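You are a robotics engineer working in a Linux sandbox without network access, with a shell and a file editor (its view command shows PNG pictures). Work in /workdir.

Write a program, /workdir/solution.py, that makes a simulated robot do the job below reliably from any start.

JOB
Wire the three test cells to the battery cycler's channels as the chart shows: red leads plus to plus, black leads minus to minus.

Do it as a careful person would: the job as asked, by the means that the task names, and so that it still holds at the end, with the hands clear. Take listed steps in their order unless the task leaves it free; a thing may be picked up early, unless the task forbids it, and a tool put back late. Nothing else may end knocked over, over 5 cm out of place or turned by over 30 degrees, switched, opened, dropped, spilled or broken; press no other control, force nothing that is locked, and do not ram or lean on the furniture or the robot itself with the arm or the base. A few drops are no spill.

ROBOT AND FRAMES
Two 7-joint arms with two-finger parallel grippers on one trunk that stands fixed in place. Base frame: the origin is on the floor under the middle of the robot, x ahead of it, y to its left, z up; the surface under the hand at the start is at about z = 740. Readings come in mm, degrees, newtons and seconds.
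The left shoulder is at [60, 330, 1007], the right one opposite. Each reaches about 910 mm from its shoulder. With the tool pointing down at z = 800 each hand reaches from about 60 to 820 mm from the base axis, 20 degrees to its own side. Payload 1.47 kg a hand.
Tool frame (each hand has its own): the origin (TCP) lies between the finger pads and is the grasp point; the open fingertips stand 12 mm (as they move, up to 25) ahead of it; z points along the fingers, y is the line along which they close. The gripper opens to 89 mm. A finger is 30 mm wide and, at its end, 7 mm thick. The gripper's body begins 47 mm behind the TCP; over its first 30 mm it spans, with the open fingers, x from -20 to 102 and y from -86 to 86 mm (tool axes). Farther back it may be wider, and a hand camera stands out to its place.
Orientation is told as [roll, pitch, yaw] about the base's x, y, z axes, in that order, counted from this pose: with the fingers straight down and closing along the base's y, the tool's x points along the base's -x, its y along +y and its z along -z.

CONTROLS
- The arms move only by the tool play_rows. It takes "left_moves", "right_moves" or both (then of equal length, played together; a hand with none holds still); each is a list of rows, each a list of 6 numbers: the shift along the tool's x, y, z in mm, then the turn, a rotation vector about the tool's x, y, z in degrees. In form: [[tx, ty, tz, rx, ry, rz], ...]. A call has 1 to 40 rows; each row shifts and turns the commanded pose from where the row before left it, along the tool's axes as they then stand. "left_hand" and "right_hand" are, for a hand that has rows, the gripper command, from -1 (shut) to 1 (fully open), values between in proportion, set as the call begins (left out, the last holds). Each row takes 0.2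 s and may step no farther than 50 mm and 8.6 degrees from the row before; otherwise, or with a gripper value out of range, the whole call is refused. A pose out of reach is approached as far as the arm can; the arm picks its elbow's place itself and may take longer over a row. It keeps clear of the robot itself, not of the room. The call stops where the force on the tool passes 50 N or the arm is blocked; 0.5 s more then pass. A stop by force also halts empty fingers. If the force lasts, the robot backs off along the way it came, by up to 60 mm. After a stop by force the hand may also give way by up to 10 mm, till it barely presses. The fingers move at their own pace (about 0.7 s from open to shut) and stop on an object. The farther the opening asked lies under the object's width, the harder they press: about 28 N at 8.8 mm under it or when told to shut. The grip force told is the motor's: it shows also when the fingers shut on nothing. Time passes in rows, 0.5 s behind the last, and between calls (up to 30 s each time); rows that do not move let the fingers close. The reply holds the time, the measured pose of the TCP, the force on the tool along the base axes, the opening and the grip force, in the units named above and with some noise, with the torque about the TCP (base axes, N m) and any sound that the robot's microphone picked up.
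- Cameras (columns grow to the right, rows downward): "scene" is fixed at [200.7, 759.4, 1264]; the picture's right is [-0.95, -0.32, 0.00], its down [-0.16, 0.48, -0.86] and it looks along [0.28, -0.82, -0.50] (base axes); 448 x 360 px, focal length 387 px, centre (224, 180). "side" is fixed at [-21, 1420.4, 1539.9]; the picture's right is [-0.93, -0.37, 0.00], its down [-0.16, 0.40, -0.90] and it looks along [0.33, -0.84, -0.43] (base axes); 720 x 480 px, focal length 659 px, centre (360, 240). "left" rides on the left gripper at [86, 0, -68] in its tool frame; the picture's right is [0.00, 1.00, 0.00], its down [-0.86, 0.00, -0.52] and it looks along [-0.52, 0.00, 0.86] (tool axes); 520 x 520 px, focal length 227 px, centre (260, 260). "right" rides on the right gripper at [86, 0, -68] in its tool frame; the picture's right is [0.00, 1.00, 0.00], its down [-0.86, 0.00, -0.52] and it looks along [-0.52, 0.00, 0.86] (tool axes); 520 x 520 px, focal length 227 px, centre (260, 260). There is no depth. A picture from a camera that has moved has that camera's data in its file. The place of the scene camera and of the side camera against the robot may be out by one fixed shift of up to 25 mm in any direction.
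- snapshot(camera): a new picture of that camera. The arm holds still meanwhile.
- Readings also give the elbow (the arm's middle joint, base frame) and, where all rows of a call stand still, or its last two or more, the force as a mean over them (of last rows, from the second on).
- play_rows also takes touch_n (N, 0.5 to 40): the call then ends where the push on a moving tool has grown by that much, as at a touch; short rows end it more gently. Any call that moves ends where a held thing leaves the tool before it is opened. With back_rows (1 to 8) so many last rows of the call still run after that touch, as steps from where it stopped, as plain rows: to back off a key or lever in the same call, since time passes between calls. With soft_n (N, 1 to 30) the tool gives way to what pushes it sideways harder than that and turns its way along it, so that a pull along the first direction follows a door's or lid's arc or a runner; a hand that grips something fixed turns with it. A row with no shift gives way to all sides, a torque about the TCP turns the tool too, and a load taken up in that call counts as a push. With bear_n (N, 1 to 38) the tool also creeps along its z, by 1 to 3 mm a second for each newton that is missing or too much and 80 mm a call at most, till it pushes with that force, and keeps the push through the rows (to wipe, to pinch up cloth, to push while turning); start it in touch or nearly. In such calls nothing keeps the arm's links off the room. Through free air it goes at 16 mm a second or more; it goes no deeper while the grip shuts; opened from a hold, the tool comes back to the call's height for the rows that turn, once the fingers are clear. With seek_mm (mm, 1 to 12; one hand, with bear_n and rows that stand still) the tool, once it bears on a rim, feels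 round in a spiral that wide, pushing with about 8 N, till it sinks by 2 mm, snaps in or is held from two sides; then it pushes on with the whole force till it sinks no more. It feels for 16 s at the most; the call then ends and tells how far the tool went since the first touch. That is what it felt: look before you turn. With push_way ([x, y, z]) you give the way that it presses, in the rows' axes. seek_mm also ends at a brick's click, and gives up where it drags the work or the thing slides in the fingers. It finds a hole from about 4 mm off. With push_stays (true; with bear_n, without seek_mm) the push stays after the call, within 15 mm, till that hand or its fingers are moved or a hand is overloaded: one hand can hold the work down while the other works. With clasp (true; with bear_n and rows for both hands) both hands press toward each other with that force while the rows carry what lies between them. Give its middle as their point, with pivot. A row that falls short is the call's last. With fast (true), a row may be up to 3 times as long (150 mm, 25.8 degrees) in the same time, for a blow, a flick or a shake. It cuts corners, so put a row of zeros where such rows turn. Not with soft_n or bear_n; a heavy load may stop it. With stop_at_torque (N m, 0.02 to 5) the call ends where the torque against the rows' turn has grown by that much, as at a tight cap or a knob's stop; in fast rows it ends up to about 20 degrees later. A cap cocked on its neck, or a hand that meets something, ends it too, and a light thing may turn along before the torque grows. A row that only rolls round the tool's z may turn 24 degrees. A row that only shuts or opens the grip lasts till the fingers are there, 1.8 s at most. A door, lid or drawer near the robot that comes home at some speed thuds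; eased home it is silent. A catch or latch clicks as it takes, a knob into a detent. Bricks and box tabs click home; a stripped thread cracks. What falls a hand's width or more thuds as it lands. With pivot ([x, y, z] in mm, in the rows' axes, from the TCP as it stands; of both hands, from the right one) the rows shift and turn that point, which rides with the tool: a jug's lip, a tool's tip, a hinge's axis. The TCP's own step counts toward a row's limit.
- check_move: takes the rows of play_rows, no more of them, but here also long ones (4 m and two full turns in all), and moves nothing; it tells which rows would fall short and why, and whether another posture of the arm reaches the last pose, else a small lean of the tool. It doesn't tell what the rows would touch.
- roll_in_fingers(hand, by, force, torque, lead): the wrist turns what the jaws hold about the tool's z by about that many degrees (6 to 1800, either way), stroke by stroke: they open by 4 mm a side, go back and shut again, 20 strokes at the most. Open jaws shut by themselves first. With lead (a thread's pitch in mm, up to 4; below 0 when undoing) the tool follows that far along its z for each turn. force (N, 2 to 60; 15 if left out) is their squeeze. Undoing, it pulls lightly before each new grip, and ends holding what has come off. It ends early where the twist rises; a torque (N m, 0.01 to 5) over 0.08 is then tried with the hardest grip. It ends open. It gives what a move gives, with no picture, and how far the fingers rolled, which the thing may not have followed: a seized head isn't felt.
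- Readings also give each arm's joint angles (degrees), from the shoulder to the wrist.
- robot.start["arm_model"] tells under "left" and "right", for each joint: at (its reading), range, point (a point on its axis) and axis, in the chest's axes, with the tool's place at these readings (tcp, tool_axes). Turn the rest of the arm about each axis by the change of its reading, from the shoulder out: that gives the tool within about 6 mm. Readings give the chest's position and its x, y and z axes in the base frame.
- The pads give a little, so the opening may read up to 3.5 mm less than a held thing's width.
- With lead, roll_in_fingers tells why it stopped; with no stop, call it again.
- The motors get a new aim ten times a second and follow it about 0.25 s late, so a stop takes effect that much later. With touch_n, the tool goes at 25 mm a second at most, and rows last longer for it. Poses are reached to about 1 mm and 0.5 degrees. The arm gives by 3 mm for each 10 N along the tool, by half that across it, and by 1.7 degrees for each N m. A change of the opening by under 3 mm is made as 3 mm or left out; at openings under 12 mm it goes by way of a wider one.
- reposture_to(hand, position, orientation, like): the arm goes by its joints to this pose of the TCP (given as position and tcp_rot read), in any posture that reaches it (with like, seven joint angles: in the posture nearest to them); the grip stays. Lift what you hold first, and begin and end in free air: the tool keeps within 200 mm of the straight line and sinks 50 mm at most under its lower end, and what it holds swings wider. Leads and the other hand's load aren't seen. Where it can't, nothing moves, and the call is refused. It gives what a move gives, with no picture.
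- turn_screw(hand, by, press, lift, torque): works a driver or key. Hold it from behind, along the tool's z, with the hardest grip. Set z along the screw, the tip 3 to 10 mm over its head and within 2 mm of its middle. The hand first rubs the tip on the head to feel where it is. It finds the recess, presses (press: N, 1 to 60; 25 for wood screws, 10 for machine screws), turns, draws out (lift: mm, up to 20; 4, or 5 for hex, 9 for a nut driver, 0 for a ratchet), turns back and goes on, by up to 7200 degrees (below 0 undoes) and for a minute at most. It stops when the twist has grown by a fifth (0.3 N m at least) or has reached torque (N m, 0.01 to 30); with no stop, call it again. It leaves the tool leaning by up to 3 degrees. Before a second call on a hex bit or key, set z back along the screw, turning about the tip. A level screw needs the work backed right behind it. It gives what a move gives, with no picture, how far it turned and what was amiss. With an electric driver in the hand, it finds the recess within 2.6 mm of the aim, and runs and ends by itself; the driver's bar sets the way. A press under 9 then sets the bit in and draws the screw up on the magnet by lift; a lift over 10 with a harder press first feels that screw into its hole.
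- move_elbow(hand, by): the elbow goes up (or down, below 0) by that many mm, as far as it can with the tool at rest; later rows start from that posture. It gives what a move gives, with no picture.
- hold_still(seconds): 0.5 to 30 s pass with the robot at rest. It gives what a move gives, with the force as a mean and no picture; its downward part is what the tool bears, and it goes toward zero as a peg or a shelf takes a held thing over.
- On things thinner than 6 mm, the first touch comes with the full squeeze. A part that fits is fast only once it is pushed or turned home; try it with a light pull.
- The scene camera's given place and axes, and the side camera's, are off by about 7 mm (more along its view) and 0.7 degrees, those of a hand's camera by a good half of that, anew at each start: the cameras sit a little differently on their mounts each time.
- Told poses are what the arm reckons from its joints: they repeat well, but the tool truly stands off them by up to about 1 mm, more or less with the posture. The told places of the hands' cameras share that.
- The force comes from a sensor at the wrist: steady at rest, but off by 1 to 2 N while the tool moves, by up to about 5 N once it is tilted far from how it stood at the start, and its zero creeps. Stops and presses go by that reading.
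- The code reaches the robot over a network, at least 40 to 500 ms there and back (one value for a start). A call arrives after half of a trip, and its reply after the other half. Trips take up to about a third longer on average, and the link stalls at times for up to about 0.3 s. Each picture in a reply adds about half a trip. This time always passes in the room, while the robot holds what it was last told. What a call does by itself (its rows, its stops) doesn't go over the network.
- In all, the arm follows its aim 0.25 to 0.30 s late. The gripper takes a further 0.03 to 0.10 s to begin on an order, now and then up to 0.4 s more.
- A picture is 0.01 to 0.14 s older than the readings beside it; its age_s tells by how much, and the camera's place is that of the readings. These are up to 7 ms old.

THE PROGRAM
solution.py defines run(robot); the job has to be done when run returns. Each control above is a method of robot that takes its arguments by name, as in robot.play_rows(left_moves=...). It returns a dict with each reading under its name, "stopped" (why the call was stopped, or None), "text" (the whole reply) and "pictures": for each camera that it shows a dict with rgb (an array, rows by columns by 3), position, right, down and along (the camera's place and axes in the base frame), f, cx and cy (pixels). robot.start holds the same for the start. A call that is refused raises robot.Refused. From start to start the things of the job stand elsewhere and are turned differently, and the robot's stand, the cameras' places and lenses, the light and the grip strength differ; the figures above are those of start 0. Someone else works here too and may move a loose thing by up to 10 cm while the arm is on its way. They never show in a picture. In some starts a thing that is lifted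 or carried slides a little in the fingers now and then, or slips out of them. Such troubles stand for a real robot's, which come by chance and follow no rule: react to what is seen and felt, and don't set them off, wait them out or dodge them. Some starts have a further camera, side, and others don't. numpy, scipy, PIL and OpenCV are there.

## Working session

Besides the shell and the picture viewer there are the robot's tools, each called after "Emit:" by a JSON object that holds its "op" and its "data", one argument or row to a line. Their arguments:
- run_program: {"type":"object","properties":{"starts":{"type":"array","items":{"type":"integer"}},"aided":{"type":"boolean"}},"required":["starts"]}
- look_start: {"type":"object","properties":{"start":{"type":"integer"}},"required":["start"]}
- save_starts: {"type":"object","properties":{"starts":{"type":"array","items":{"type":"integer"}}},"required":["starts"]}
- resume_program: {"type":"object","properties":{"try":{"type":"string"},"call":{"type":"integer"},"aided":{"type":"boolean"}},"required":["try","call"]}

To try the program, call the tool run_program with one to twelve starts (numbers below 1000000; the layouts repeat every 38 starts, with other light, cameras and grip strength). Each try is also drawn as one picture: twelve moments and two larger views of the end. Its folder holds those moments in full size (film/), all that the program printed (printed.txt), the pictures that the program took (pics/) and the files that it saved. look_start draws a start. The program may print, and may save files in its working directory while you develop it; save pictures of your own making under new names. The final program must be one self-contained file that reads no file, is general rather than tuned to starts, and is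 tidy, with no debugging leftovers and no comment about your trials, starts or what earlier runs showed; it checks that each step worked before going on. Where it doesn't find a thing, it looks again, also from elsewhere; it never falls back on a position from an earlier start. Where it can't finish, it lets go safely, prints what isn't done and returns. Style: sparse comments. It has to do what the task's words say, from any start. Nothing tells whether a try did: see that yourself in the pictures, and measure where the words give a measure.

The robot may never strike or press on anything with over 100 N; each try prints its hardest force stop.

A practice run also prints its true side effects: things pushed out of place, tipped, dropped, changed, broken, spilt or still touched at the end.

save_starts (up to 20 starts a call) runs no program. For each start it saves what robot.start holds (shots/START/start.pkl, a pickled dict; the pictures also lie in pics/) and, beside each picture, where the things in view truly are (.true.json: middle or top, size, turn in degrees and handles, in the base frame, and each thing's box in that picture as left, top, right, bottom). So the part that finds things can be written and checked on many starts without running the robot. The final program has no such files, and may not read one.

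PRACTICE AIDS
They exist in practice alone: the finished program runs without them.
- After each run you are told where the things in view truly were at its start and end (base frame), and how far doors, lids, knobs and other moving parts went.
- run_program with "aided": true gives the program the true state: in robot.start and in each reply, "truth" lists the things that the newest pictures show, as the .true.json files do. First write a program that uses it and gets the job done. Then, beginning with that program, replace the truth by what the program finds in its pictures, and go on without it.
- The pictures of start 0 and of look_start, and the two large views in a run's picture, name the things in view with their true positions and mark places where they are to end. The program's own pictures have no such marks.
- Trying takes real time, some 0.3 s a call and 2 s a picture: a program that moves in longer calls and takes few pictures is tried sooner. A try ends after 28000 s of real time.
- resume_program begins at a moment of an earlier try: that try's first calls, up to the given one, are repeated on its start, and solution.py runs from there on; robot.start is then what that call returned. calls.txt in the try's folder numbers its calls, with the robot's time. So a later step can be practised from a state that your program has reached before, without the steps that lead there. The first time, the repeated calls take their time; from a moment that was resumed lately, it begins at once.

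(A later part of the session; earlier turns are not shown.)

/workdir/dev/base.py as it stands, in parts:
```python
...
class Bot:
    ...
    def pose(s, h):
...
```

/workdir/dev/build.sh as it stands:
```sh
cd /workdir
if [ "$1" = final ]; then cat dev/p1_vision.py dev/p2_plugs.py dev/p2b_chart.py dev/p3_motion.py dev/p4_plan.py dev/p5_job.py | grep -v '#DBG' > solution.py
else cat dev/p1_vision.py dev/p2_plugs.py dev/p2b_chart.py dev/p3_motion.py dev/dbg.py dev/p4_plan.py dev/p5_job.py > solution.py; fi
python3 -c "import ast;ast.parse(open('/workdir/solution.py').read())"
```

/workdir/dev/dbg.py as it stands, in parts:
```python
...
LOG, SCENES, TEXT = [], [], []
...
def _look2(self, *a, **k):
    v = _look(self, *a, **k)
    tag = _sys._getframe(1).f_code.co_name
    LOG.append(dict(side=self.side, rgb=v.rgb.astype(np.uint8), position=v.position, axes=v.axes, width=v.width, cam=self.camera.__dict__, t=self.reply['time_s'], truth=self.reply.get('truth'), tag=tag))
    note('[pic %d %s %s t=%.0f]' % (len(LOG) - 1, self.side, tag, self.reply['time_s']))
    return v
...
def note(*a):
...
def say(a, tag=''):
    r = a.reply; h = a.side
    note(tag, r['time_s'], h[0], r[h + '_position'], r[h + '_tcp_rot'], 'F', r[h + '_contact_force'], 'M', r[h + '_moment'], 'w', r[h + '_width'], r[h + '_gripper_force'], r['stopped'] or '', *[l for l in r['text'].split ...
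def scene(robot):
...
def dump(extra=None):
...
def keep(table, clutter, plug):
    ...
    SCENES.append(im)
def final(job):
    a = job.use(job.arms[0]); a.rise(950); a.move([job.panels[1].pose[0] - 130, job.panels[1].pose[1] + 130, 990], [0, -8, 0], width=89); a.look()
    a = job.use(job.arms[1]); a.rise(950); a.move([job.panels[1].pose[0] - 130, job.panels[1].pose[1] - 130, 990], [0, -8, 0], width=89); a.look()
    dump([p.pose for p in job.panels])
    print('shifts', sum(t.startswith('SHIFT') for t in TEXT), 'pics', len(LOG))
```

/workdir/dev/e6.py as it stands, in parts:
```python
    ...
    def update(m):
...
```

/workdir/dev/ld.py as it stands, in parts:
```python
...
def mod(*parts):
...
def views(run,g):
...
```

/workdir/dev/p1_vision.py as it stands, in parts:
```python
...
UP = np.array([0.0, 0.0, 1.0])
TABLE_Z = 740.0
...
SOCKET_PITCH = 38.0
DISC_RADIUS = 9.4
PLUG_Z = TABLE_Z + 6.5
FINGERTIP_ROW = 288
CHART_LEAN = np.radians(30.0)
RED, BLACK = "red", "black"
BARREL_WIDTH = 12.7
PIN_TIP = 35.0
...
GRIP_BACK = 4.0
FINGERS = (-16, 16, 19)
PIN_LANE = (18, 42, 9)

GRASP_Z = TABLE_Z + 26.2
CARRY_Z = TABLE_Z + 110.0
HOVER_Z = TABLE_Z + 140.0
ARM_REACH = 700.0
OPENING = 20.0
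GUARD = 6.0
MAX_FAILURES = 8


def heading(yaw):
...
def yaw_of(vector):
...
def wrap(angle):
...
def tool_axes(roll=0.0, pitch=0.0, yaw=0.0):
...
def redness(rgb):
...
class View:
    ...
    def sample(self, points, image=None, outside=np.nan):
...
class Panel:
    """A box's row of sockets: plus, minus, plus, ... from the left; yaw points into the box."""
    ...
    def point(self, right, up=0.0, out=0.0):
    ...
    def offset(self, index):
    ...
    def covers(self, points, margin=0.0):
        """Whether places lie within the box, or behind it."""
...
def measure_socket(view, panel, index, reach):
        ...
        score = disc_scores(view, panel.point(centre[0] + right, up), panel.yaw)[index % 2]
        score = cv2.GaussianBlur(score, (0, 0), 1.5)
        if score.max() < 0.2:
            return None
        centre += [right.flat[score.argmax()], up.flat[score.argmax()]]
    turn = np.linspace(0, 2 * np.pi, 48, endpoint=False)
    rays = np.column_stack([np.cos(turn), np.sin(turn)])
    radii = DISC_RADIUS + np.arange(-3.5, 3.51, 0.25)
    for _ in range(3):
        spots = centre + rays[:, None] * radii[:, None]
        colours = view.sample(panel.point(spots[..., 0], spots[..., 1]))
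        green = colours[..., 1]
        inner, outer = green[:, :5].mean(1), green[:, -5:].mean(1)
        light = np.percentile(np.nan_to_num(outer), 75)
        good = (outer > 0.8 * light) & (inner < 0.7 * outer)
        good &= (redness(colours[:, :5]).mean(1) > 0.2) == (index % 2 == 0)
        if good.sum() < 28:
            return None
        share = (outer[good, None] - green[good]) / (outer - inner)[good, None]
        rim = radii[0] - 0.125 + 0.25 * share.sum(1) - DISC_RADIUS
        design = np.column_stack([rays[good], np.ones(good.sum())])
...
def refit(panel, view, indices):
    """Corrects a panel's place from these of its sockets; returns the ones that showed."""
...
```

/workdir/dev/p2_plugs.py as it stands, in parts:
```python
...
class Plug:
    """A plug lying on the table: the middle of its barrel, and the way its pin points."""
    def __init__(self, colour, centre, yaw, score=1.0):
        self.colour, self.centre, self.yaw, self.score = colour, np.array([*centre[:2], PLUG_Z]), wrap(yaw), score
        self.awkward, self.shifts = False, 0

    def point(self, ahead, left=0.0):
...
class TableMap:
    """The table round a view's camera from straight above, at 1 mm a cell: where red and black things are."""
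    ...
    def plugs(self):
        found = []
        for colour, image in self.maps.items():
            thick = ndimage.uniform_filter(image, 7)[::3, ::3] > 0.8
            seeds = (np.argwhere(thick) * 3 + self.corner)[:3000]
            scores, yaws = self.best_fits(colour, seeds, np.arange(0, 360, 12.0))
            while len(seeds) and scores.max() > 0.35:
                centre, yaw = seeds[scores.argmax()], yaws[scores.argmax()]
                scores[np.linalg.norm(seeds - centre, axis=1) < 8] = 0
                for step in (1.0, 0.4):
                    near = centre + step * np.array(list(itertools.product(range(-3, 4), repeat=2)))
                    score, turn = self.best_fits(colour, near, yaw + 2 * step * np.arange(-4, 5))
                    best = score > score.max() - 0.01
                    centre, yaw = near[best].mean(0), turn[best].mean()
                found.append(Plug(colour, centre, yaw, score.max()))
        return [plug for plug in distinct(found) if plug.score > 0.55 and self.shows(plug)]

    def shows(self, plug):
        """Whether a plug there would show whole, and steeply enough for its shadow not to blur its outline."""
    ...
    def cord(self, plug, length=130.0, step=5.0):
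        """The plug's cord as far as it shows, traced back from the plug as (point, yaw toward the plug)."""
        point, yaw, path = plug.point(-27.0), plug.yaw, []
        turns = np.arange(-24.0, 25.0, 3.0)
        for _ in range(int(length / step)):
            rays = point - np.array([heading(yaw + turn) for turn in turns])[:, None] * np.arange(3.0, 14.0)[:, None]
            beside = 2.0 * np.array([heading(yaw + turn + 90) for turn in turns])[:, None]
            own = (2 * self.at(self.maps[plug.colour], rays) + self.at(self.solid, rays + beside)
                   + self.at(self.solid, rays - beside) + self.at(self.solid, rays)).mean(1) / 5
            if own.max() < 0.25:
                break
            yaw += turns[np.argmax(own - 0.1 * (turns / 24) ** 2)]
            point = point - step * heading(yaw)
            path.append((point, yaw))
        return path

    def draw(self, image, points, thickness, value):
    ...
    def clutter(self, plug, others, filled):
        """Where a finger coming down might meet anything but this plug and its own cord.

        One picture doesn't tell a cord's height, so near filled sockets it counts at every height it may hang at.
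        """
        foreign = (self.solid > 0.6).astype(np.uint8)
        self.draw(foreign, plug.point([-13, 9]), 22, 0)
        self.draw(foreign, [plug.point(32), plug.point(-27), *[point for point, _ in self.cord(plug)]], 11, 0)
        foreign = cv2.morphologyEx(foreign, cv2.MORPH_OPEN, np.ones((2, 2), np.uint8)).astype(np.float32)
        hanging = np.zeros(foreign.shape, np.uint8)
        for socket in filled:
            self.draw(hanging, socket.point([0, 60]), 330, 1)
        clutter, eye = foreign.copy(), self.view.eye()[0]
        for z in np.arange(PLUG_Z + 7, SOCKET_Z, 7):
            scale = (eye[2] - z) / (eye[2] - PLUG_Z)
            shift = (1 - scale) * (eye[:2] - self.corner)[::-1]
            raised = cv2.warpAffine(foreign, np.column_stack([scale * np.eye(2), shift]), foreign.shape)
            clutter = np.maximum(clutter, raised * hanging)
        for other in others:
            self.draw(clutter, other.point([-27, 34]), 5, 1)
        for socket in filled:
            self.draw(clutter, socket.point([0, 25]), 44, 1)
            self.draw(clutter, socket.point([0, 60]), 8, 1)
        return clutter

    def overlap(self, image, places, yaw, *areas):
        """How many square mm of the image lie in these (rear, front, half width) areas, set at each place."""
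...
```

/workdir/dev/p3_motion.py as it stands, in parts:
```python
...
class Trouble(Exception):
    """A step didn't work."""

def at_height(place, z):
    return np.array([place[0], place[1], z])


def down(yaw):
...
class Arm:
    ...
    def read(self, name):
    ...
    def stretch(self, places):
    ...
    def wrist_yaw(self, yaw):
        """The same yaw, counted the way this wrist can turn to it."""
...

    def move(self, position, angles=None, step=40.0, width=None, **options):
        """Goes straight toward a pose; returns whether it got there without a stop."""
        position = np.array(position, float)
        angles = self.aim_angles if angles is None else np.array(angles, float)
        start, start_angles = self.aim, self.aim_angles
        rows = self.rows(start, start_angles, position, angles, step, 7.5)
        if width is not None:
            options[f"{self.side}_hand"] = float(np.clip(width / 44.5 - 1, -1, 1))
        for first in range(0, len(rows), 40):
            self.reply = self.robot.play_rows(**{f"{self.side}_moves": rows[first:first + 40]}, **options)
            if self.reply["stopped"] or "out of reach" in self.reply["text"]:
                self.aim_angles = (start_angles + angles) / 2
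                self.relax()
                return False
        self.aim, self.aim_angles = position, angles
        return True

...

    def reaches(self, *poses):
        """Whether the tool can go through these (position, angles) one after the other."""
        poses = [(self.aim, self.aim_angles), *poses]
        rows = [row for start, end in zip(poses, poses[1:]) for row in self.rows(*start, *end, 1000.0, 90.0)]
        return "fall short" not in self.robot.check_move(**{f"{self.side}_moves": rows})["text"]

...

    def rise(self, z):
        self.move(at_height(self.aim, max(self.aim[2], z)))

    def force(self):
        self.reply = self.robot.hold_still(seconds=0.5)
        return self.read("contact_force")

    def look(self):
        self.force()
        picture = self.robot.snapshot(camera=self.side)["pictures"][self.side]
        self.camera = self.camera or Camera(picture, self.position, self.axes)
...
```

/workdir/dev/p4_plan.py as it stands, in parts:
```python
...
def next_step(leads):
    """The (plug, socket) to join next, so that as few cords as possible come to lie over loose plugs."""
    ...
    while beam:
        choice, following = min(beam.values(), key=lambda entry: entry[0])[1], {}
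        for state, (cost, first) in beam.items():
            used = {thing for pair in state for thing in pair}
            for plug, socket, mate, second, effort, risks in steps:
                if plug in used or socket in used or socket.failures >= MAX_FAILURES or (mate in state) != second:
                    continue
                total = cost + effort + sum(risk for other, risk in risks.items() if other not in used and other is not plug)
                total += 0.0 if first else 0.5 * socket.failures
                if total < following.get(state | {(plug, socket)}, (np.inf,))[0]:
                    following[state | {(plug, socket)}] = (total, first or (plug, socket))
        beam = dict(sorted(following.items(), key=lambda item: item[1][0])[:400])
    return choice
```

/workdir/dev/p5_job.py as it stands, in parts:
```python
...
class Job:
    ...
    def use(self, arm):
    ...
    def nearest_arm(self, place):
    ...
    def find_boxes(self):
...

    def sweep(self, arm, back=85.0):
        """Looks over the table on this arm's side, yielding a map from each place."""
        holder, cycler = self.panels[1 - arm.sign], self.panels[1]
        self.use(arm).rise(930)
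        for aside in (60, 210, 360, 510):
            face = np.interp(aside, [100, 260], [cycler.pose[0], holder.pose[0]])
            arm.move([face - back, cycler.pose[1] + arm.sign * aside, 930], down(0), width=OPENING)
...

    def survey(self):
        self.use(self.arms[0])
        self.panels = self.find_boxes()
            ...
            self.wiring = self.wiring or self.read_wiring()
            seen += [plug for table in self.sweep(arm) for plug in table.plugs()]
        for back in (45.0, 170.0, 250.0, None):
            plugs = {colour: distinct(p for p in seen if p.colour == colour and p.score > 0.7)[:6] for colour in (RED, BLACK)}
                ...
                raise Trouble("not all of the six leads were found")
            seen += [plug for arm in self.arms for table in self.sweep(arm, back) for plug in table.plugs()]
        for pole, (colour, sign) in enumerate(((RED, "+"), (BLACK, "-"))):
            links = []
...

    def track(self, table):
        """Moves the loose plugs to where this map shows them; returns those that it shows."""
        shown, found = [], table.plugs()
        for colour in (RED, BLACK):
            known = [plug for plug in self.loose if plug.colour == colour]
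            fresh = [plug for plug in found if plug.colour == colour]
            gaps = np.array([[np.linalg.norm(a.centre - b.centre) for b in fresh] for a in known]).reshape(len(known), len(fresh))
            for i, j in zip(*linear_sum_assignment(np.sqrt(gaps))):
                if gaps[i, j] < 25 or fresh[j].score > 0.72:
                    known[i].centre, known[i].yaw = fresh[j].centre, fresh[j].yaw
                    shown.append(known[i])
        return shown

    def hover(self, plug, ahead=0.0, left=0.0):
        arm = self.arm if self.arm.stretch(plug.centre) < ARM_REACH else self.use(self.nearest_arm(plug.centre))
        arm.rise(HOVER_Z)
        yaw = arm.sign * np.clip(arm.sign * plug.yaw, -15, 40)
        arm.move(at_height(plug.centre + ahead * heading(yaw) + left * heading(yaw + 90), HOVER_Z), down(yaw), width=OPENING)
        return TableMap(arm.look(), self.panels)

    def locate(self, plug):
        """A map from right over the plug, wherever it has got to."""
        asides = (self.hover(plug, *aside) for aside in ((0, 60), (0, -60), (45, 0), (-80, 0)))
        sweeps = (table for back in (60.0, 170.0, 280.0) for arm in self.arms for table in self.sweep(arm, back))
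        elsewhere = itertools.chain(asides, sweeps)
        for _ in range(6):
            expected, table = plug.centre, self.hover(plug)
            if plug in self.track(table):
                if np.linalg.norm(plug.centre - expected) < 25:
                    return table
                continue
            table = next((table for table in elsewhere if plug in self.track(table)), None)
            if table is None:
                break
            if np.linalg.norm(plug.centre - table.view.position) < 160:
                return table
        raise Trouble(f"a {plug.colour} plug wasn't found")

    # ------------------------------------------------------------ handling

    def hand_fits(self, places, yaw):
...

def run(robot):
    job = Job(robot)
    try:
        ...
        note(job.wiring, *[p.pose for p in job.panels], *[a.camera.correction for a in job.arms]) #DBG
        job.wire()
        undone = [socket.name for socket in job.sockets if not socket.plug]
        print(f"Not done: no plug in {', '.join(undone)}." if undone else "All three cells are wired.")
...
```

View /workdir/view/a.png

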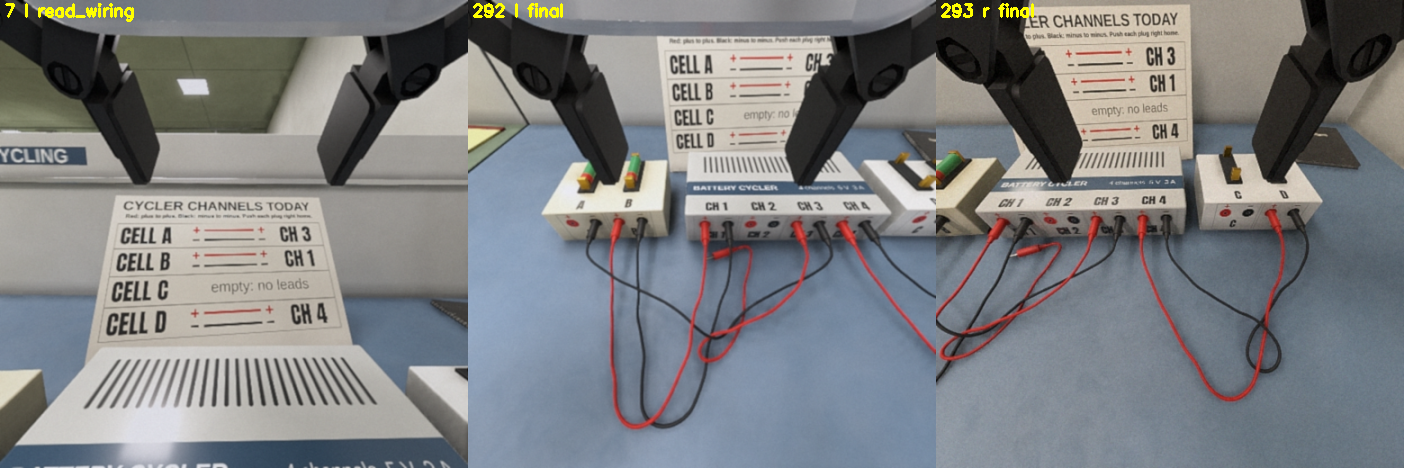

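```bash
cd /workdir; python3 - <<'E'
import re
p=open('dev/p1_vision.py').read()
p=p.replace('''DISC_RADIUS = 9.4
''','''DISC_RADIUS = 9.4
RING_RADIUS = 2.85
''').replace('''FINGERS = (-16, 16, 19)
''','').replace('''GUARD = 6.0
MAX_FAILURES = 8
''','''GUARD = 6.0
AIM_HIGH = 0.7
MAX_FAILURES = 6
''')
p+='''

def find_bore(view, panel, index):
    """Where a socket is, from a close view of its metal ring, or None unless that shows near its place."""
    turn = np.radians(np.arange(0, 360, 22.5))
    rays = np.cos(turn)[:, None] * heading(panel.yaw - 90) + np.sin(turn)[:, None] * UP
    right, out = np.meshgrid(*[np.arange(-8, 8.1, 0.2)] * 2)
    centres = panel.point(panel.offset(index) + right, 0.0, out)
    hole, ring, disc = (view.sample(centres[..., None, :] + (RING_RADIUS + more) * rays, outside=0) for more in (-1.4, 0, 1.5))
    score = np.log((ring[..., 1] + 5) / (np.maximum(hole, disc)[..., 1] + 5)).clip(-0.2, 0.5).mean(-1)
    best = score > score.max() - 0.03
    if score.max() > 0.22 and (redness(disc[best]).mean() > 0.2) == (index % 2 == 0):
        return centres[best].mean(0)
    return None


def looks_empty(view, panel, index):
    """Whether the face shows just below a socket, where a plug in it would hide it from above."""
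    below = np.arange(-17.0, -11.0)
    middle = view.sample(panel.point(panel.offset(index), below))[:, 1]
    beside = view.sample(panel.point(panel.offset(index) + np.array([[-13.0], [13.0]]), below + 6))[..., 1]
    return np.median(middle) > 0.7 * np.percentile(beside, 75)
'''
open('dev/p1_vision.py','w').write(p)

p=open('dev/p2_plugs.py').read()
p=p.replace('''        self.awkward, self.shifts = False, 0
''','''        self.tried = []
''')
p=p.replace('plug.score > 0.55 and','plug.score > 0.45 and')
p=p.replace('''            point = point - step * heading(yaw)
            path''','''            point = point - step * heading(yaw)
            if np.linalg.norm(point - plug.centre) < 30:
                break
            path''')
p=p.replace('''        hanging = np.zeros(foreign.shape, np.uint8)
        for socket in filled:
            self.draw(hanging, socket.point([0, 60]), 330, 1)
        clutter, eye = foreign.copy(), self.view.eye()[0]
''','''        clutter, eye = foreign.copy(), self.view.eye()[0]
        for other in others:
            self.draw(foreign, other.point([-22, 24]), 18, 0)
        hanging = np.zeros(foreign.shape, np.uint8)
        for socket in filled:
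            self.draw(hanging, socket.point([0, 60]), 330, 1)
''')
p+='''

class Hold:
    """A way to take a plug or its cord where that runs at the yaw `along`; the hand is turned by `skew` against it."""

    def __init__(self, place, along, skew, on_barrel=True, drawback=0.0):
        self.place, self.yaw, self.on_barrel = place, along + skew, on_barrel
        self.flip = 180.0 * (abs(skew) > 90)
        slant = abs(np.tan(np.radians(skew)))
        self.opening = (OPENING if on_barrel else 14.0) + 30 * slant
        self.drawback = drawback + 12 * slant + self.flip / 30

    def blockage(self, plug, table, clutter):
        """The clutter under the open fingers, and more where this hold has been tried already."""
        repeats = sum(np.linalg.norm(self.place - place) < 7 for place in plug.tried)
        return table.overlap(clutter, self.place, self.yaw, (-16, 16, self.opening / 2 + 9)) + 60 * repeats

    def draws(self, plug):
        """Ways to draw the plug with this hold, as (where the hand goes, its turn, the plug afterwards)."""
        if self.on_barrel:
            yaw = wrap(self.yaw - self.flip)
            new_yaw, ahead = np.clip(yaw, -12, 12), (plug.centre - self.place) @ heading(plug.yaw)
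            for way, length in itertools.product(range(0, 360, 15), (28, 40, 55, 75, 100, 140)):
                goal = self.place + length * heading(way)
                yield goal, new_yaw - yaw, Plug(plug.colour, goal + ahead * heading(new_yaw), new_yaw)
            return
        trail = plug.centre - self.place
        for way, length in itertools.product(range(-75, 76, 15), (55, 75, 100, 130)):
            goal = self.place - length * heading(yaw_of(trail) + way)
            new_yaw = yaw_of(plug.centre - goal)
            yield goal, 0.0, Plug(plug.colour, goal + np.linalg.norm(trail) * heading(new_yaw), new_yaw)
'''
open('dev/p2_plugs.py','w').write(p)

p=open('dev/p3_motion.py').read()
a=p.index('    def move(');b=p.index('    def reaches(')
p=p[:a]+'''    def move(self, position, angles=None, via=(), step=40.0, width=None, **options):
        """Goes to a pose in straight legs, turning on the first; returns whether it got there without a stop."""
        angles = self.aim_angles if angles is None else np.array(angles, float)
        poses = [(self.aim, self.aim_angles)] + [(np.array(place, float), angles) for place in (*via, position)]
        rows = [row for start, end in zip(poses, poses[1:]) for row in self.rows(*start, *end, step, 7.5)]
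        if width is not None:
            options[f"{self.side}_hand"] = float(np.clip(width / 44.5 - 1, -1, 1))
        for first in range(0, len(rows), 40):
            self.reply = self.robot.play_rows(**{f"{self.side}_moves": rows[first:first + 40]}, **options)
            if self.reply["stopped"] or "out of reach" in self.reply["text"]:
                self.aim_angles = (self.aim_angles + angles) / 2
                self.relax()
                return False
        self.aim, self.aim_angles = poses[-1]
        return True

    def relax(self):
        """Counts the next move from the measured pose."""
        self.aim, self.aim_angles = self.position, self.angles

    def seek(self):
        """Feels round for a hole with the pin that the fingers hold."""
        self.reply = self.robot.play_rows(**{f"{self.side}_moves": [[0.0] * 6] * 2}, bear_n=10, seek_mm=5, push_way=[-1, 0, 0])
        self.relax()

'''+p[b:]
p=p.replace('''    def rise(self, z):
        self.move(at_height(self.aim, max(self.aim[2], z)))

    def force(self):
        self.reply = self.robot.hold_still(seconds=0.5)
        return self.read("contact_force")

    def look(self):
        self.force()
''','''    def rise(self, z):
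        if self.aim[2] < z - 5:
            self.move(at_height(self.aim, z))

    def look(self):
        self.reply = self.robot.hold_still(seconds=0.5)
''')
open('dev/p3_motion.py','w').write(p)

p=open('dev/p4_plan.py').read()
p=p.replace('''                total += 0.0 if first else 0.5 * socket.failures
''','''                total += 0.0 if first else 5.0 * (socket.failures // 3)
''')
open('dev/p4_plan.py','w').write(p)

p=open('dev/p5_job.py').read()
a=p.index('    def sweep(');b=p.index('    def survey(')
p=p[:a]+'''    def lookouts(self, backs):
        """Places over the table from which to look for plugs, at these distances before the boxes."""
        cycler = self.panels[1]
        for back, arm, aside in itertools.product(backs, self.arms, (60, 210, 360, 510)):
            face = np.interp(aside, [100, 260], [cycler.pose[0], self.panels[1 - arm.sign].pose[0]])
            yield arm, np.array([face - back, cycler.pose[1] + arm.sign * aside, LOOKOUT_Z])

    def look_down(self, arm, place, yaw=0.0):
        self.use(arm).rise(HOVER_Z)
        arm.move(place, down(yaw), width=OPENING)
        return TableMap(arm.look(), self.panels)

'''+p[b:]
p=p.replace('''            seen += [plug for table in self.sweep(arm) for plug in table.plugs()]
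''','''            seen += [plug for taker, place in self.lookouts([85]) if taker is arm for plug in self.look_down(arm, place).plugs()]
''').replace('''            seen += [plug for arm in self.arms for table in self.sweep(arm, back) for plug in table.plugs()]
''','''            seen += [plug for lookout in self.lookouts([back]) for plug in self.look_down(*lookout).plugs()]
''')
a=p.index('    def track(');b=p.index('def run(')
p=p[:a]+'''    def track(self, table):
        """Moves the loose plugs to where this map shows them; returns those that it shows."""
        shown, found = [], table.plugs()
        for colour in (RED, BLACK):
            known = [plug for plug in self.loose if plug.colour == colour]
            near = [any(np.linalg.norm(a.centre - b.centre) < 15 and abs(wrap(a.yaw - b.yaw)) < 30 for a in known) for b in found]
            fresh = [plug for plug, expected in zip(found, near) if plug.colour == colour and (expected or plug.score > 0.66)]
            gaps = np.array([[np.linalg.norm(a.centre - b.centre) for b in fresh] for a in known]).reshape(len(known), len(fresh))
            for i, j in zip(*linear_sum_assignment(np.sqrt(gaps))):
                if gaps[i, j] > 20: note('moved', colour, known[i].centre, fresh[j].centre, fresh[j].yaw, fresh[j].score * 100) #DBG
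                known[i].centre, known[i].yaw, known[i].score = fresh[j].centre, fresh[j].yaw, fresh[j].score
                shown.append(known[i])
        return shown

    def hover(self, plug, ahead=40.0, left=0.0):
        arm = self.arm if self.arm.stretch(plug.centre) < ARM_REACH else self.nearest_arm(plug.centre)
        yaw = arm.sign * np.clip(arm.sign * plug.yaw, -15, 40)
        return self.look_down(arm, at_height(plug.centre + ahead * heading(yaw) + left * heading(yaw + 90), HOVER_Z), yaw)

    def search(self, plug):
        """Maps from round where the plug was last seen, then from ever farther off."""
        for aside in ((20, 70), (20, -70), (-50, 0), (85, 0)):
            yield self.hover(plug, *aside)
        for arm, place in sorted(self.lookouts([50, 160, 270]), key=lambda lookout: np.linalg.norm(lookout[1] - plug.centre)):
            yield self.look_down(arm, place)

    def locate(self, plug):
        """A map from over the plug, wherever it has got to."""
        elsewhere = self.search(plug)
        for _ in range(4):
            expected, table = plug.centre, self.hover(plug)
            if plug not in self.track(table):
                table = next((table for table in elsewhere if plug in self.track(table)), None)
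            if table is None:
                break
            if np.linalg.norm(plug.centre - expected) < 30:
                return table
        raise Lost(f"a {plug.colour} plug wasn't found")

    def find_boxes_again(self):
        for panel, found in zip(self.panels, self.find_boxes()):
            if np.linalg.norm(found.pose[:2] - panel.pose[:2]) > 12 or abs(found.yaw - panel.yaw) > 5:
                panel.pose = found.pose
        for panel in self.panels:
            refit(panel, self.face_view(panel), range(panel.count))

    def face_view(self, panel):
        place = at_height(panel.point(0, 0, 60), LOOKOUT_Z)
        arm = self.use(self.arm if self.arm.stretch(place) < ARM_REACH else self.nearest_arm(place))
        arm.rise(HOVER_Z)
        arm.move(place, down(panel.yaw), width=89)
        return arm.look()

    # ------------------------------------------------------------ picking up

    def hand_fits(self, place, yaw):
        """Whether the finger links and the camera stay off the boxes with the fingers on the table here."""
        outline = np.array([[22, 0], [22, 68], [22, -68], [-15, 68], [-15, -68], [-90, 20], [-90, -20]])
        points = place + outline @ [heading(yaw), heading(yaw + 90)]
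        return not any(panel.covers(points, 2.0).any() for panel in self.panels)

    def can_take(self, arm, hold, *onward):
        yaw = arm.wrist_yaw(hold.yaw)
        poses = [(at_height(hold.place, z), down(yaw)) for z in (HOVER_Z, GRASP_Z)]
        return abs(yaw) < 200 and self.hand_fits(hold.place, yaw) and arm.reaches(*poses, *onward)

    def take(self, hold):
        """Lowers the open fingers and shuts them; returns the width held, or 0 if they came down on something."""
        arm, yaw = self.arm, self.arm.wrist_yaw(hold.yaw)
        arm.move(at_height(hold.place, CARRY_Z - 20), down(yaw), via=[at_height(hold.place, HOVER_Z)], width=hold.opening)
        arm.relax()
        arm.move(at_height(hold.place, GRASP_Z - (0 if hold.on_barrel else 1)), down(yaw), touch_n=4.0)
        say(arm, 'down') #DBG
        if arm.position[2] > GRASP_Z + 1.8:
            return 0.0
        self.resting_pose = (at_height(arm.aim, GRASP_Z), down(yaw))
        return arm.grip(0)

    def draw_cost(self, hold, goal, turn, after, table, clutter, taker):
        grip = after.point(-GRIP_BACK)
        shares = np.linspace(0.2, 1, 5)
        way = hold.place + shares[:, None] * (goal - hold.place)
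        if not all(self.hand_fits(place, hold.yaw + share * turn) for place, share in zip(way, shares)):
            return np.inf
        unknown = np.maximum(clutter, ~table.seen)
        cost = np.linalg.norm(goal - hold.place) / 4 + table.overlap(clutter, way, hold.yaw, (-16, 16, 17)).mean() / 4
        cost += table.overlap(unknown, grip, after.yaw, (-16, 16, 19), PIN_LANE) / (1 if hold.on_barrel else 4)
        cost += table.overlap(clutter, grip, after.yaw, (-30, 50, 32)) / 6 + abs(after.yaw) / 2
        cost += 200 * (not self.hand_fits(after.point(30), after.yaw))
        cost += 10 * max(taker.stretch(grip) - ARM_REACH + 25, 0)
        return cost + 3 * max(min(panel.pose[0] for panel in self.panels) - 240 - grip[0], 0)

    def shift(self, plug, table, clutter, taker):
        """Draws a plug that is hemmed in, askew or too far off to a clear place where `taker` can pick it up."""
        arm = self.arm
        spots = [(plug.point(ahead), plug.yaw, True, abs(ahead + GRIP_BACK) / 4) for ahead in (-GRIP_BACK, 6, 16, 24, -14, -24)]
        spots += [(point, yaw, False, 25.0 + 2 * i) for i, (point, yaw) in enumerate(table.cord(plug)[2:-3:2])]
        holds = [Hold(place, along, skew, *rest) for place, along, *rest in spots for skew in (0, 20, -20, 40, -40, 180)]
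        for hold in sorted(holds, key=lambda hold: hold.drawback + hold.blockage(plug, table, clutter)):
            if not self.can_take(arm, hold):
                continue
            yaw = arm.wrist_yaw(hold.yaw)
            draws = sorted(((self.draw_cost(hold, *draw, table, clutter, taker), draw) for draw in hold.draws(plug)), key=lambda d: d[0])
            for cost, (goal, turn, after) in draws[:12:3]:
                if cost < np.inf and self.can_take(arm, hold, (at_height(goal, GRASP_Z), down(yaw + turn))):
                    note('SHIFT', plug.colour, plug.centre, plug.yaw, 'hold', hold.place, yaw, hold.opening, hold.on_barrel, float(hold.blockage(plug, table, clutter)), 'goal', goal, turn, cost) #DBG
                    plug.tried.append(hold.place)
                    if self.take(hold) > 1.5:
                        say(arm, 'held') #DBG
                        arm.move(arm.aim + 3 * UP, touch_n=GUARD)
                        arm.move(at_height(goal, arm.aim[2]), down(yaw + turn), touch_n=GUARD)
                        say(arm, 'drawn') #DBG
                        share = np.linalg.norm((arm.aim - hold.place)[:2]) / np.linalg.norm(goal - hold.place)
                        plug.centre, plug.yaw = plug.centre + share * (after.centre - plug.centre), after.yaw
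                        self.resting_pose = (at_height(arm.aim, GRASP_Z), arm.aim_angles)
                    self.let_go()
                    return
        raise Trouble(f"a {plug.colour} plug can't be reached")

    def let_go(self):
        """Sets down whatever the hand holds, opens it and lifts it clear."""
        arm = self.arm
        if self.resting_pose and arm.width > 1.5:
            position, angles = self.resting_pose
            if np.linalg.norm((arm.aim - position)[:2]) > 5:
                arm.move(at_height(arm.aim, np.clip(CARRY_Z, arm.aim[2], arm.aim[2] + 45)), touch_n=GUARD)
                arm.move(at_height(position, arm.aim[2]), angles, touch_n=2 * GUARD)
            arm.move(at_height(arm.aim, position[2] + 0.5), touch_n=4.0)
        self.resting_pose = None
        arm.grip(max(OPENING + 2, arm.width))
        arm.rise(HOVER_Z)

    def pick_up(self, plug, socket):
        """Takes the plug squarely by its barrel; returns its pin's tip in the tool frame."""
        for _ in range(7):
            arms = [arm for arm in self.arms if arm.stretch(socket.point(20)) < ARM_REACH] or [self.nearest_arm(socket.point())]
            arm = min(arms, key=lambda a: max(a.stretch([socket.point(20), plug.centre])) + 4 * max(-a.sign * plug.yaw - 20, 0))
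            self.use(arm if arm.stretch(plug.centre) < ARM_REACH else self.nearest_arm(plug.centre))
            table = self.locate(plug)
            clutter = table.clutter(plug, [other for other in self.loose if other is not plug], self.filled)
            holds = [Hold(plug.point(-GRIP_BACK), plug.yaw, skew) for skew in (0, 15, -15)]
            in_lane = table.overlap(clutter, holds[0].place, plug.yaw, PIN_LANE)
            note('at', plug.colour, plug.centre, plug.yaw, plug.score * 100, 'blocked', float(holds[0].blockage(plug, table, clutter)), float(in_lane)); keep(table, clutter, plug) #DBG
            holds = [h for h in holds if h.blockage(plug, table, clutter) + in_lane < 10 and arm.stretch(h.place) < ARM_REACH]
            hold = next((hold for hold in holds if self.can_take(self.use(arm), hold)), None)
            if hold is None:
                self.shift(plug, table, clutter, arm)
            elif abs(self.take(hold) - BARREL_WIDTH) < 1.0:
                say(arm, 'grip') #DBG
                return np.array([-PIN_TIP - (plug.centre - arm.position) @ heading(hold.yaw), 0.0, arm.position[2] - PLUG_Z])
            else:
                say(arm, 'BAD GRIP') #DBG
                plug.tried.append(hold.place)
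                self.let_go()
        raise Trouble(f"a {plug.colour} plug couldn't be got clear of the cords")

    # ------------------------------------------------------------ plugging in

    def carry(self, plug, position, angles=None, via=()):
        arm = self.arm
        arrived = arm.move(position, angles, via, touch_n=GUARD)
        if not arrived: say(arm, 'carry stop') #DBG
        if abs(arm.width - BARREL_WIDTH) > 1.5 or "left the" in (arm.reply["stopped"] or ""):
            if arm.width < 1.5:
                plug.centre, plug.yaw = at_height(arm.position, PLUG_Z), wrap(arm.angles[2])
            raise Trouble(f"a {plug.colour} plug slipped")
        if not arrived:
            raise Trouble(f"a {plug.colour} lead caught on something")

    def plug_in(self, plug, socket, tip):
        arm, panel = self.arm, socket.panel
        square = down(panel.yaw)

        def tool_at(depth, high=AIM_HIGH):
            return socket.point(-depth) + high * UP - tool_axes(*square) @ tip

        def depth():
            return (arm.position + arm.axes @ tip - socket.point()) @ heading(panel.yaw)

        self.carry(plug, at_height(arm.aim, CARRY_Z))
        self.carry(plug, tool_at(-8), square, via=[at_height(tool_at(-18), CARRY_Z), tool_at(-16)])
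        bore = find_bore(arm.look(), panel, socket.index)
        if bore is None:
            self.let_go()
            self.find_boxes_again()
            raise Trouble(f"{socket.name} wasn't where it had been")
        note('bore', bore - socket.point(), 'tip', tip) #DBG
        panel.pose[:2] += (bore - socket.point())[:2]
        arm.relax()
        arm.move(tool_at(9), square, via=[tool_at(-5.5)], step=3.0, touch_n=11.0)
        say(arm, 'in %.1f' % depth()) #DBG
        entered = depth() > 4.5
        if not entered:
            stuck = depth()
            arm.seek()
            say(arm, 'SEEK %.1f' % depth()) #DBG
            entered = depth() > stuck + 4
            if entered:
                # A new grip, since the search leaves the hand askew and the plug would jam.
                arm.grip(OPENING - 2)
                arm.relax()
                arm.move(tool_at(depth(), 0.0), square)
                entered = abs(arm.grip(0) - BARREL_WIDTH) < 1.0
        snapped = "snap" in arm.reply["text"]
        for target in (24, 27, 30, 33) if entered else ():
            free = arm.move(tool_at(target), square, step=3.0, touch_n=24.0)
            snapped |= "snap" in arm.reply["text"]
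            push = -arm.read("contact_force") @ heading(panel.yaw)
            say(arm, 'home %d %.1f' % (target, depth())) #DBG
            if snapped and (push > 10 or not free):
                arm.move(arm.position, arm.angles)
                self.resting_pose, socket.plug = None, plug
                self.let_go()
                return
            if push > 26 or not free:
                break
        arm.move(tool_at(-14), square, step=5.0)
        arm.look() #DBG
        raise Trouble(f"a plug didn't go home in {socket.name}")

    def wire(self):
        while step := next_step(self.leads):
            plug, socket = step
            for _ in range(3):
                note('=====', plug.colour, plug.centre, '->', socket.name, self.arm.reply['time_s']) #DBG
                try:
                    self.plug_in(plug, socket, self.pick_up(plug, socket))
                    break
                except Trouble as trouble:
                    print(f"Trouble with {socket.name}: {trouble}.")
                    note('TROUBLE', trouble) #DBG
                    self.let_go()
                    socket.failures += 3 if isinstance(trouble, Lost) else 1
                    if socket.failures >= MAX_FAILURES or isinstance(trouble, Lost):
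                        break

    def inspect(self):
        """Looks at every socket again; returns whether all that were filled still are."""
        emptied = []
        for panel in sorted(self.panels, key=lambda panel: self.arm.stretch(panel.pose[:3])):
            view = self.face_view(panel)
            emptied += [socket for socket in self.filled if socket.panel is panel and looks_empty(view, panel, socket.index)]
        for socket in emptied:
            print(f"The plug has come out of {socket.name}.")
            socket.plug.centre, socket.plug = at_height(socket.point(60), PLUG_Z), None
        return not emptied


'''+p[b:]
p=p.replace('''        job.wire()
        undone''','''        for _ in range(3):
            job.wire()
            if job.inspect():
                break
        undone''')
open('dev/p5_job.py','w').write(p)
p=open('dev/p1_vision.py').read()
p=p.replace('ARM_REACH = 700.0','LOOKOUT_Z = TABLE_Z + 190.0\nARM_REACH = 700.0')
open('dev/p1_vision.py','w').write(p)
p=open('dev/p3_motion.py').read()
p=p.replace('''def at_height''','''class Lost(Trouble):
    """A thing wasn't found anywhere."""


def at_height''',1)
open('dev/p3_motion.py','w').write(p)
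p=open('dev/dbg.py').read()
p=p.replace("    tag = _sys._getframe(1).f_code.co_name\n","    tag = _sys._getframe(1).f_code.co_name\n    if tag == 'look_down': tag = _sys._getframe(2).f_code.co_name\n")
p=p.replace("r['stopped'] or '', *[l for l","*[l[:150] for l")
a=p.index('def final(');p=p[:a]+'''def final(job):
    dump([p.pose for p in job.panels])
    print('shifts', sum(t.startswith('SHIFT') for t in TEXT), 'seeks', sum(t.startswith('SEEK') for t in TEXT), 'pics', len(LOG))
'''
open('dev/dbg.py','w').write(p)
E
sh dev/build.sh; cat > dev/t13.py <<'E'
from ld import *
g=mod('p1_vision','p2_plugs');globals().update(g)
V,ex=views('012_start0',g)
P=[Panel(n,p) for n,p in zip((4,8,4),ex)]
for i in (292,293,110,120):
    v=V[i]
    for panel in P:
        o=[]
        for index in range(panel.count):
            below = np.arange(-17.0, -11.0)
            middle = v.sample(panel.point(panel.offset(index), below))[:, 1]
            beside = v.sample(panel.point(panel.offset(index) + np.array([[-13.0], [13.0]]), below + 6))[..., 1]
            o.append(np.median(middle)/np.percentile(beside, 75))
        print(i,np.array(o))
E
cd dev; python3 t13.py; grep -n "FINGERS\|settle\|\.force()\|sweep" ../solution.py
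```

```text
292 [0.94 0.78 0.52 0.31]
292 [0.58 0.63 0.91 0.93 0.64 0.74 0.76 0.8 ]
292 [0.96  nan  nan  nan]
293 [ nan  nan  nan 0.79]
293 [0.72 0.64 0.91 0.97 0.48 0.27 0.39 0.52]
293 [0.92 0.91 0.85 0.87]
110 [0.95 0.86 0.75 0.7 ]
110 [1.48 0.46 0.94 0.94 0.58 0.62 1.17 0.81]
110 [0.97 0.95 0.77 0.85]
120 [nan nan nan nan]
120 [0.74 0.52 0.95 0.81 0.73 0.64 0.45 0.82]
120 [0.97 0.94 0.83 1.03]
```

```bash
cd /workdir; python3 - <<'E'
p=open('dev/p1_vision.py').read()
a=p.index('def looks_empty')
p=p[:a]+'''def looks_empty(view, panel, index):
    """Whether the light face shows where the barrel of a plug in this socket would hide it."""
    out = np.arange(9.0, 20.0)
    middle = view.sample(panel.point(panel.offset(index), 0.0, out))[:, 1]
    beside = view.sample(panel.point(panel.offset(index) + np.array([[-14.0], [14.0]]), 0.0, out))[..., 1]
    return np.median(middle) > 0.8 * np.percentile(beside, 75)
'''
open('dev/p1_vision.py','w').write(p)
p=open('dev/t13.py').read()
p=p.replace("below = np.arange(-17.0, -11.0)","out = np.arange(9.0, 20.0)").replace("panel.offset(index), below)","panel.offset(index), 0.0, out)").replace("[[-13.0], [13.0]]), below + 6)","[[-14.0], [14.0]]), 0.0, out)")
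open('dev/t13.py','w').write(p)
E
sh dev/build.sh; cd dev; python3 t13.py
```

```text
292 [0.98 0.42 0.57 0.55]
292 [0.56 0.64 0.94 1.04 0.71 0.67 0.82 0.69]
292 [nan nan nan nan]
293 [nan nan nan nan]
293 [0.36 0.45 0.92 1.   0.39 0.42 0.53 0.52]
293 [0.96 0.94 0.58 0.49]
110 [0.93 0.3  0.42 0.39]
110 [1.07 0.49 0.5  0.45 1.37 0.75 0.7  0.58]
110 [1.01 1.12 0.66  nan]
120 [nan nan nan nan]
120 [0.37 0.41 0.97 0.53 0.69 0.62 0.74 0.66]
120 [1.01 0.94 0.69  nan]
```

```bash
cd /workdir; sed -i 's/return np.median(middle) > 0.8 \*/return np.median(middle) > 0.87 */' dev/p1_vision.py; sh dev/build.sh; cat > dev/sum.sh <<'E'
for r in runs/$1*; do echo "== $r $(tail -1 $r/calls.txt) $(ls -l --time-style=+%H:%M $r/notes.txt | awk '{print $6}')"; cut -c1-160 $r/printed.txt | head -${2:-12}; done
E
cat > dev/notes.sh <<'E'
grep -n '' runs/$1/notes.txt | sed 's/ M \[[^]]*\]//; s/ 746.5\]/]/g; s/  */ /g' | sed -n "${2:-1},${3:-9999}p" | cut -c1-${4:-170}
E
```

```text
(no output)
```

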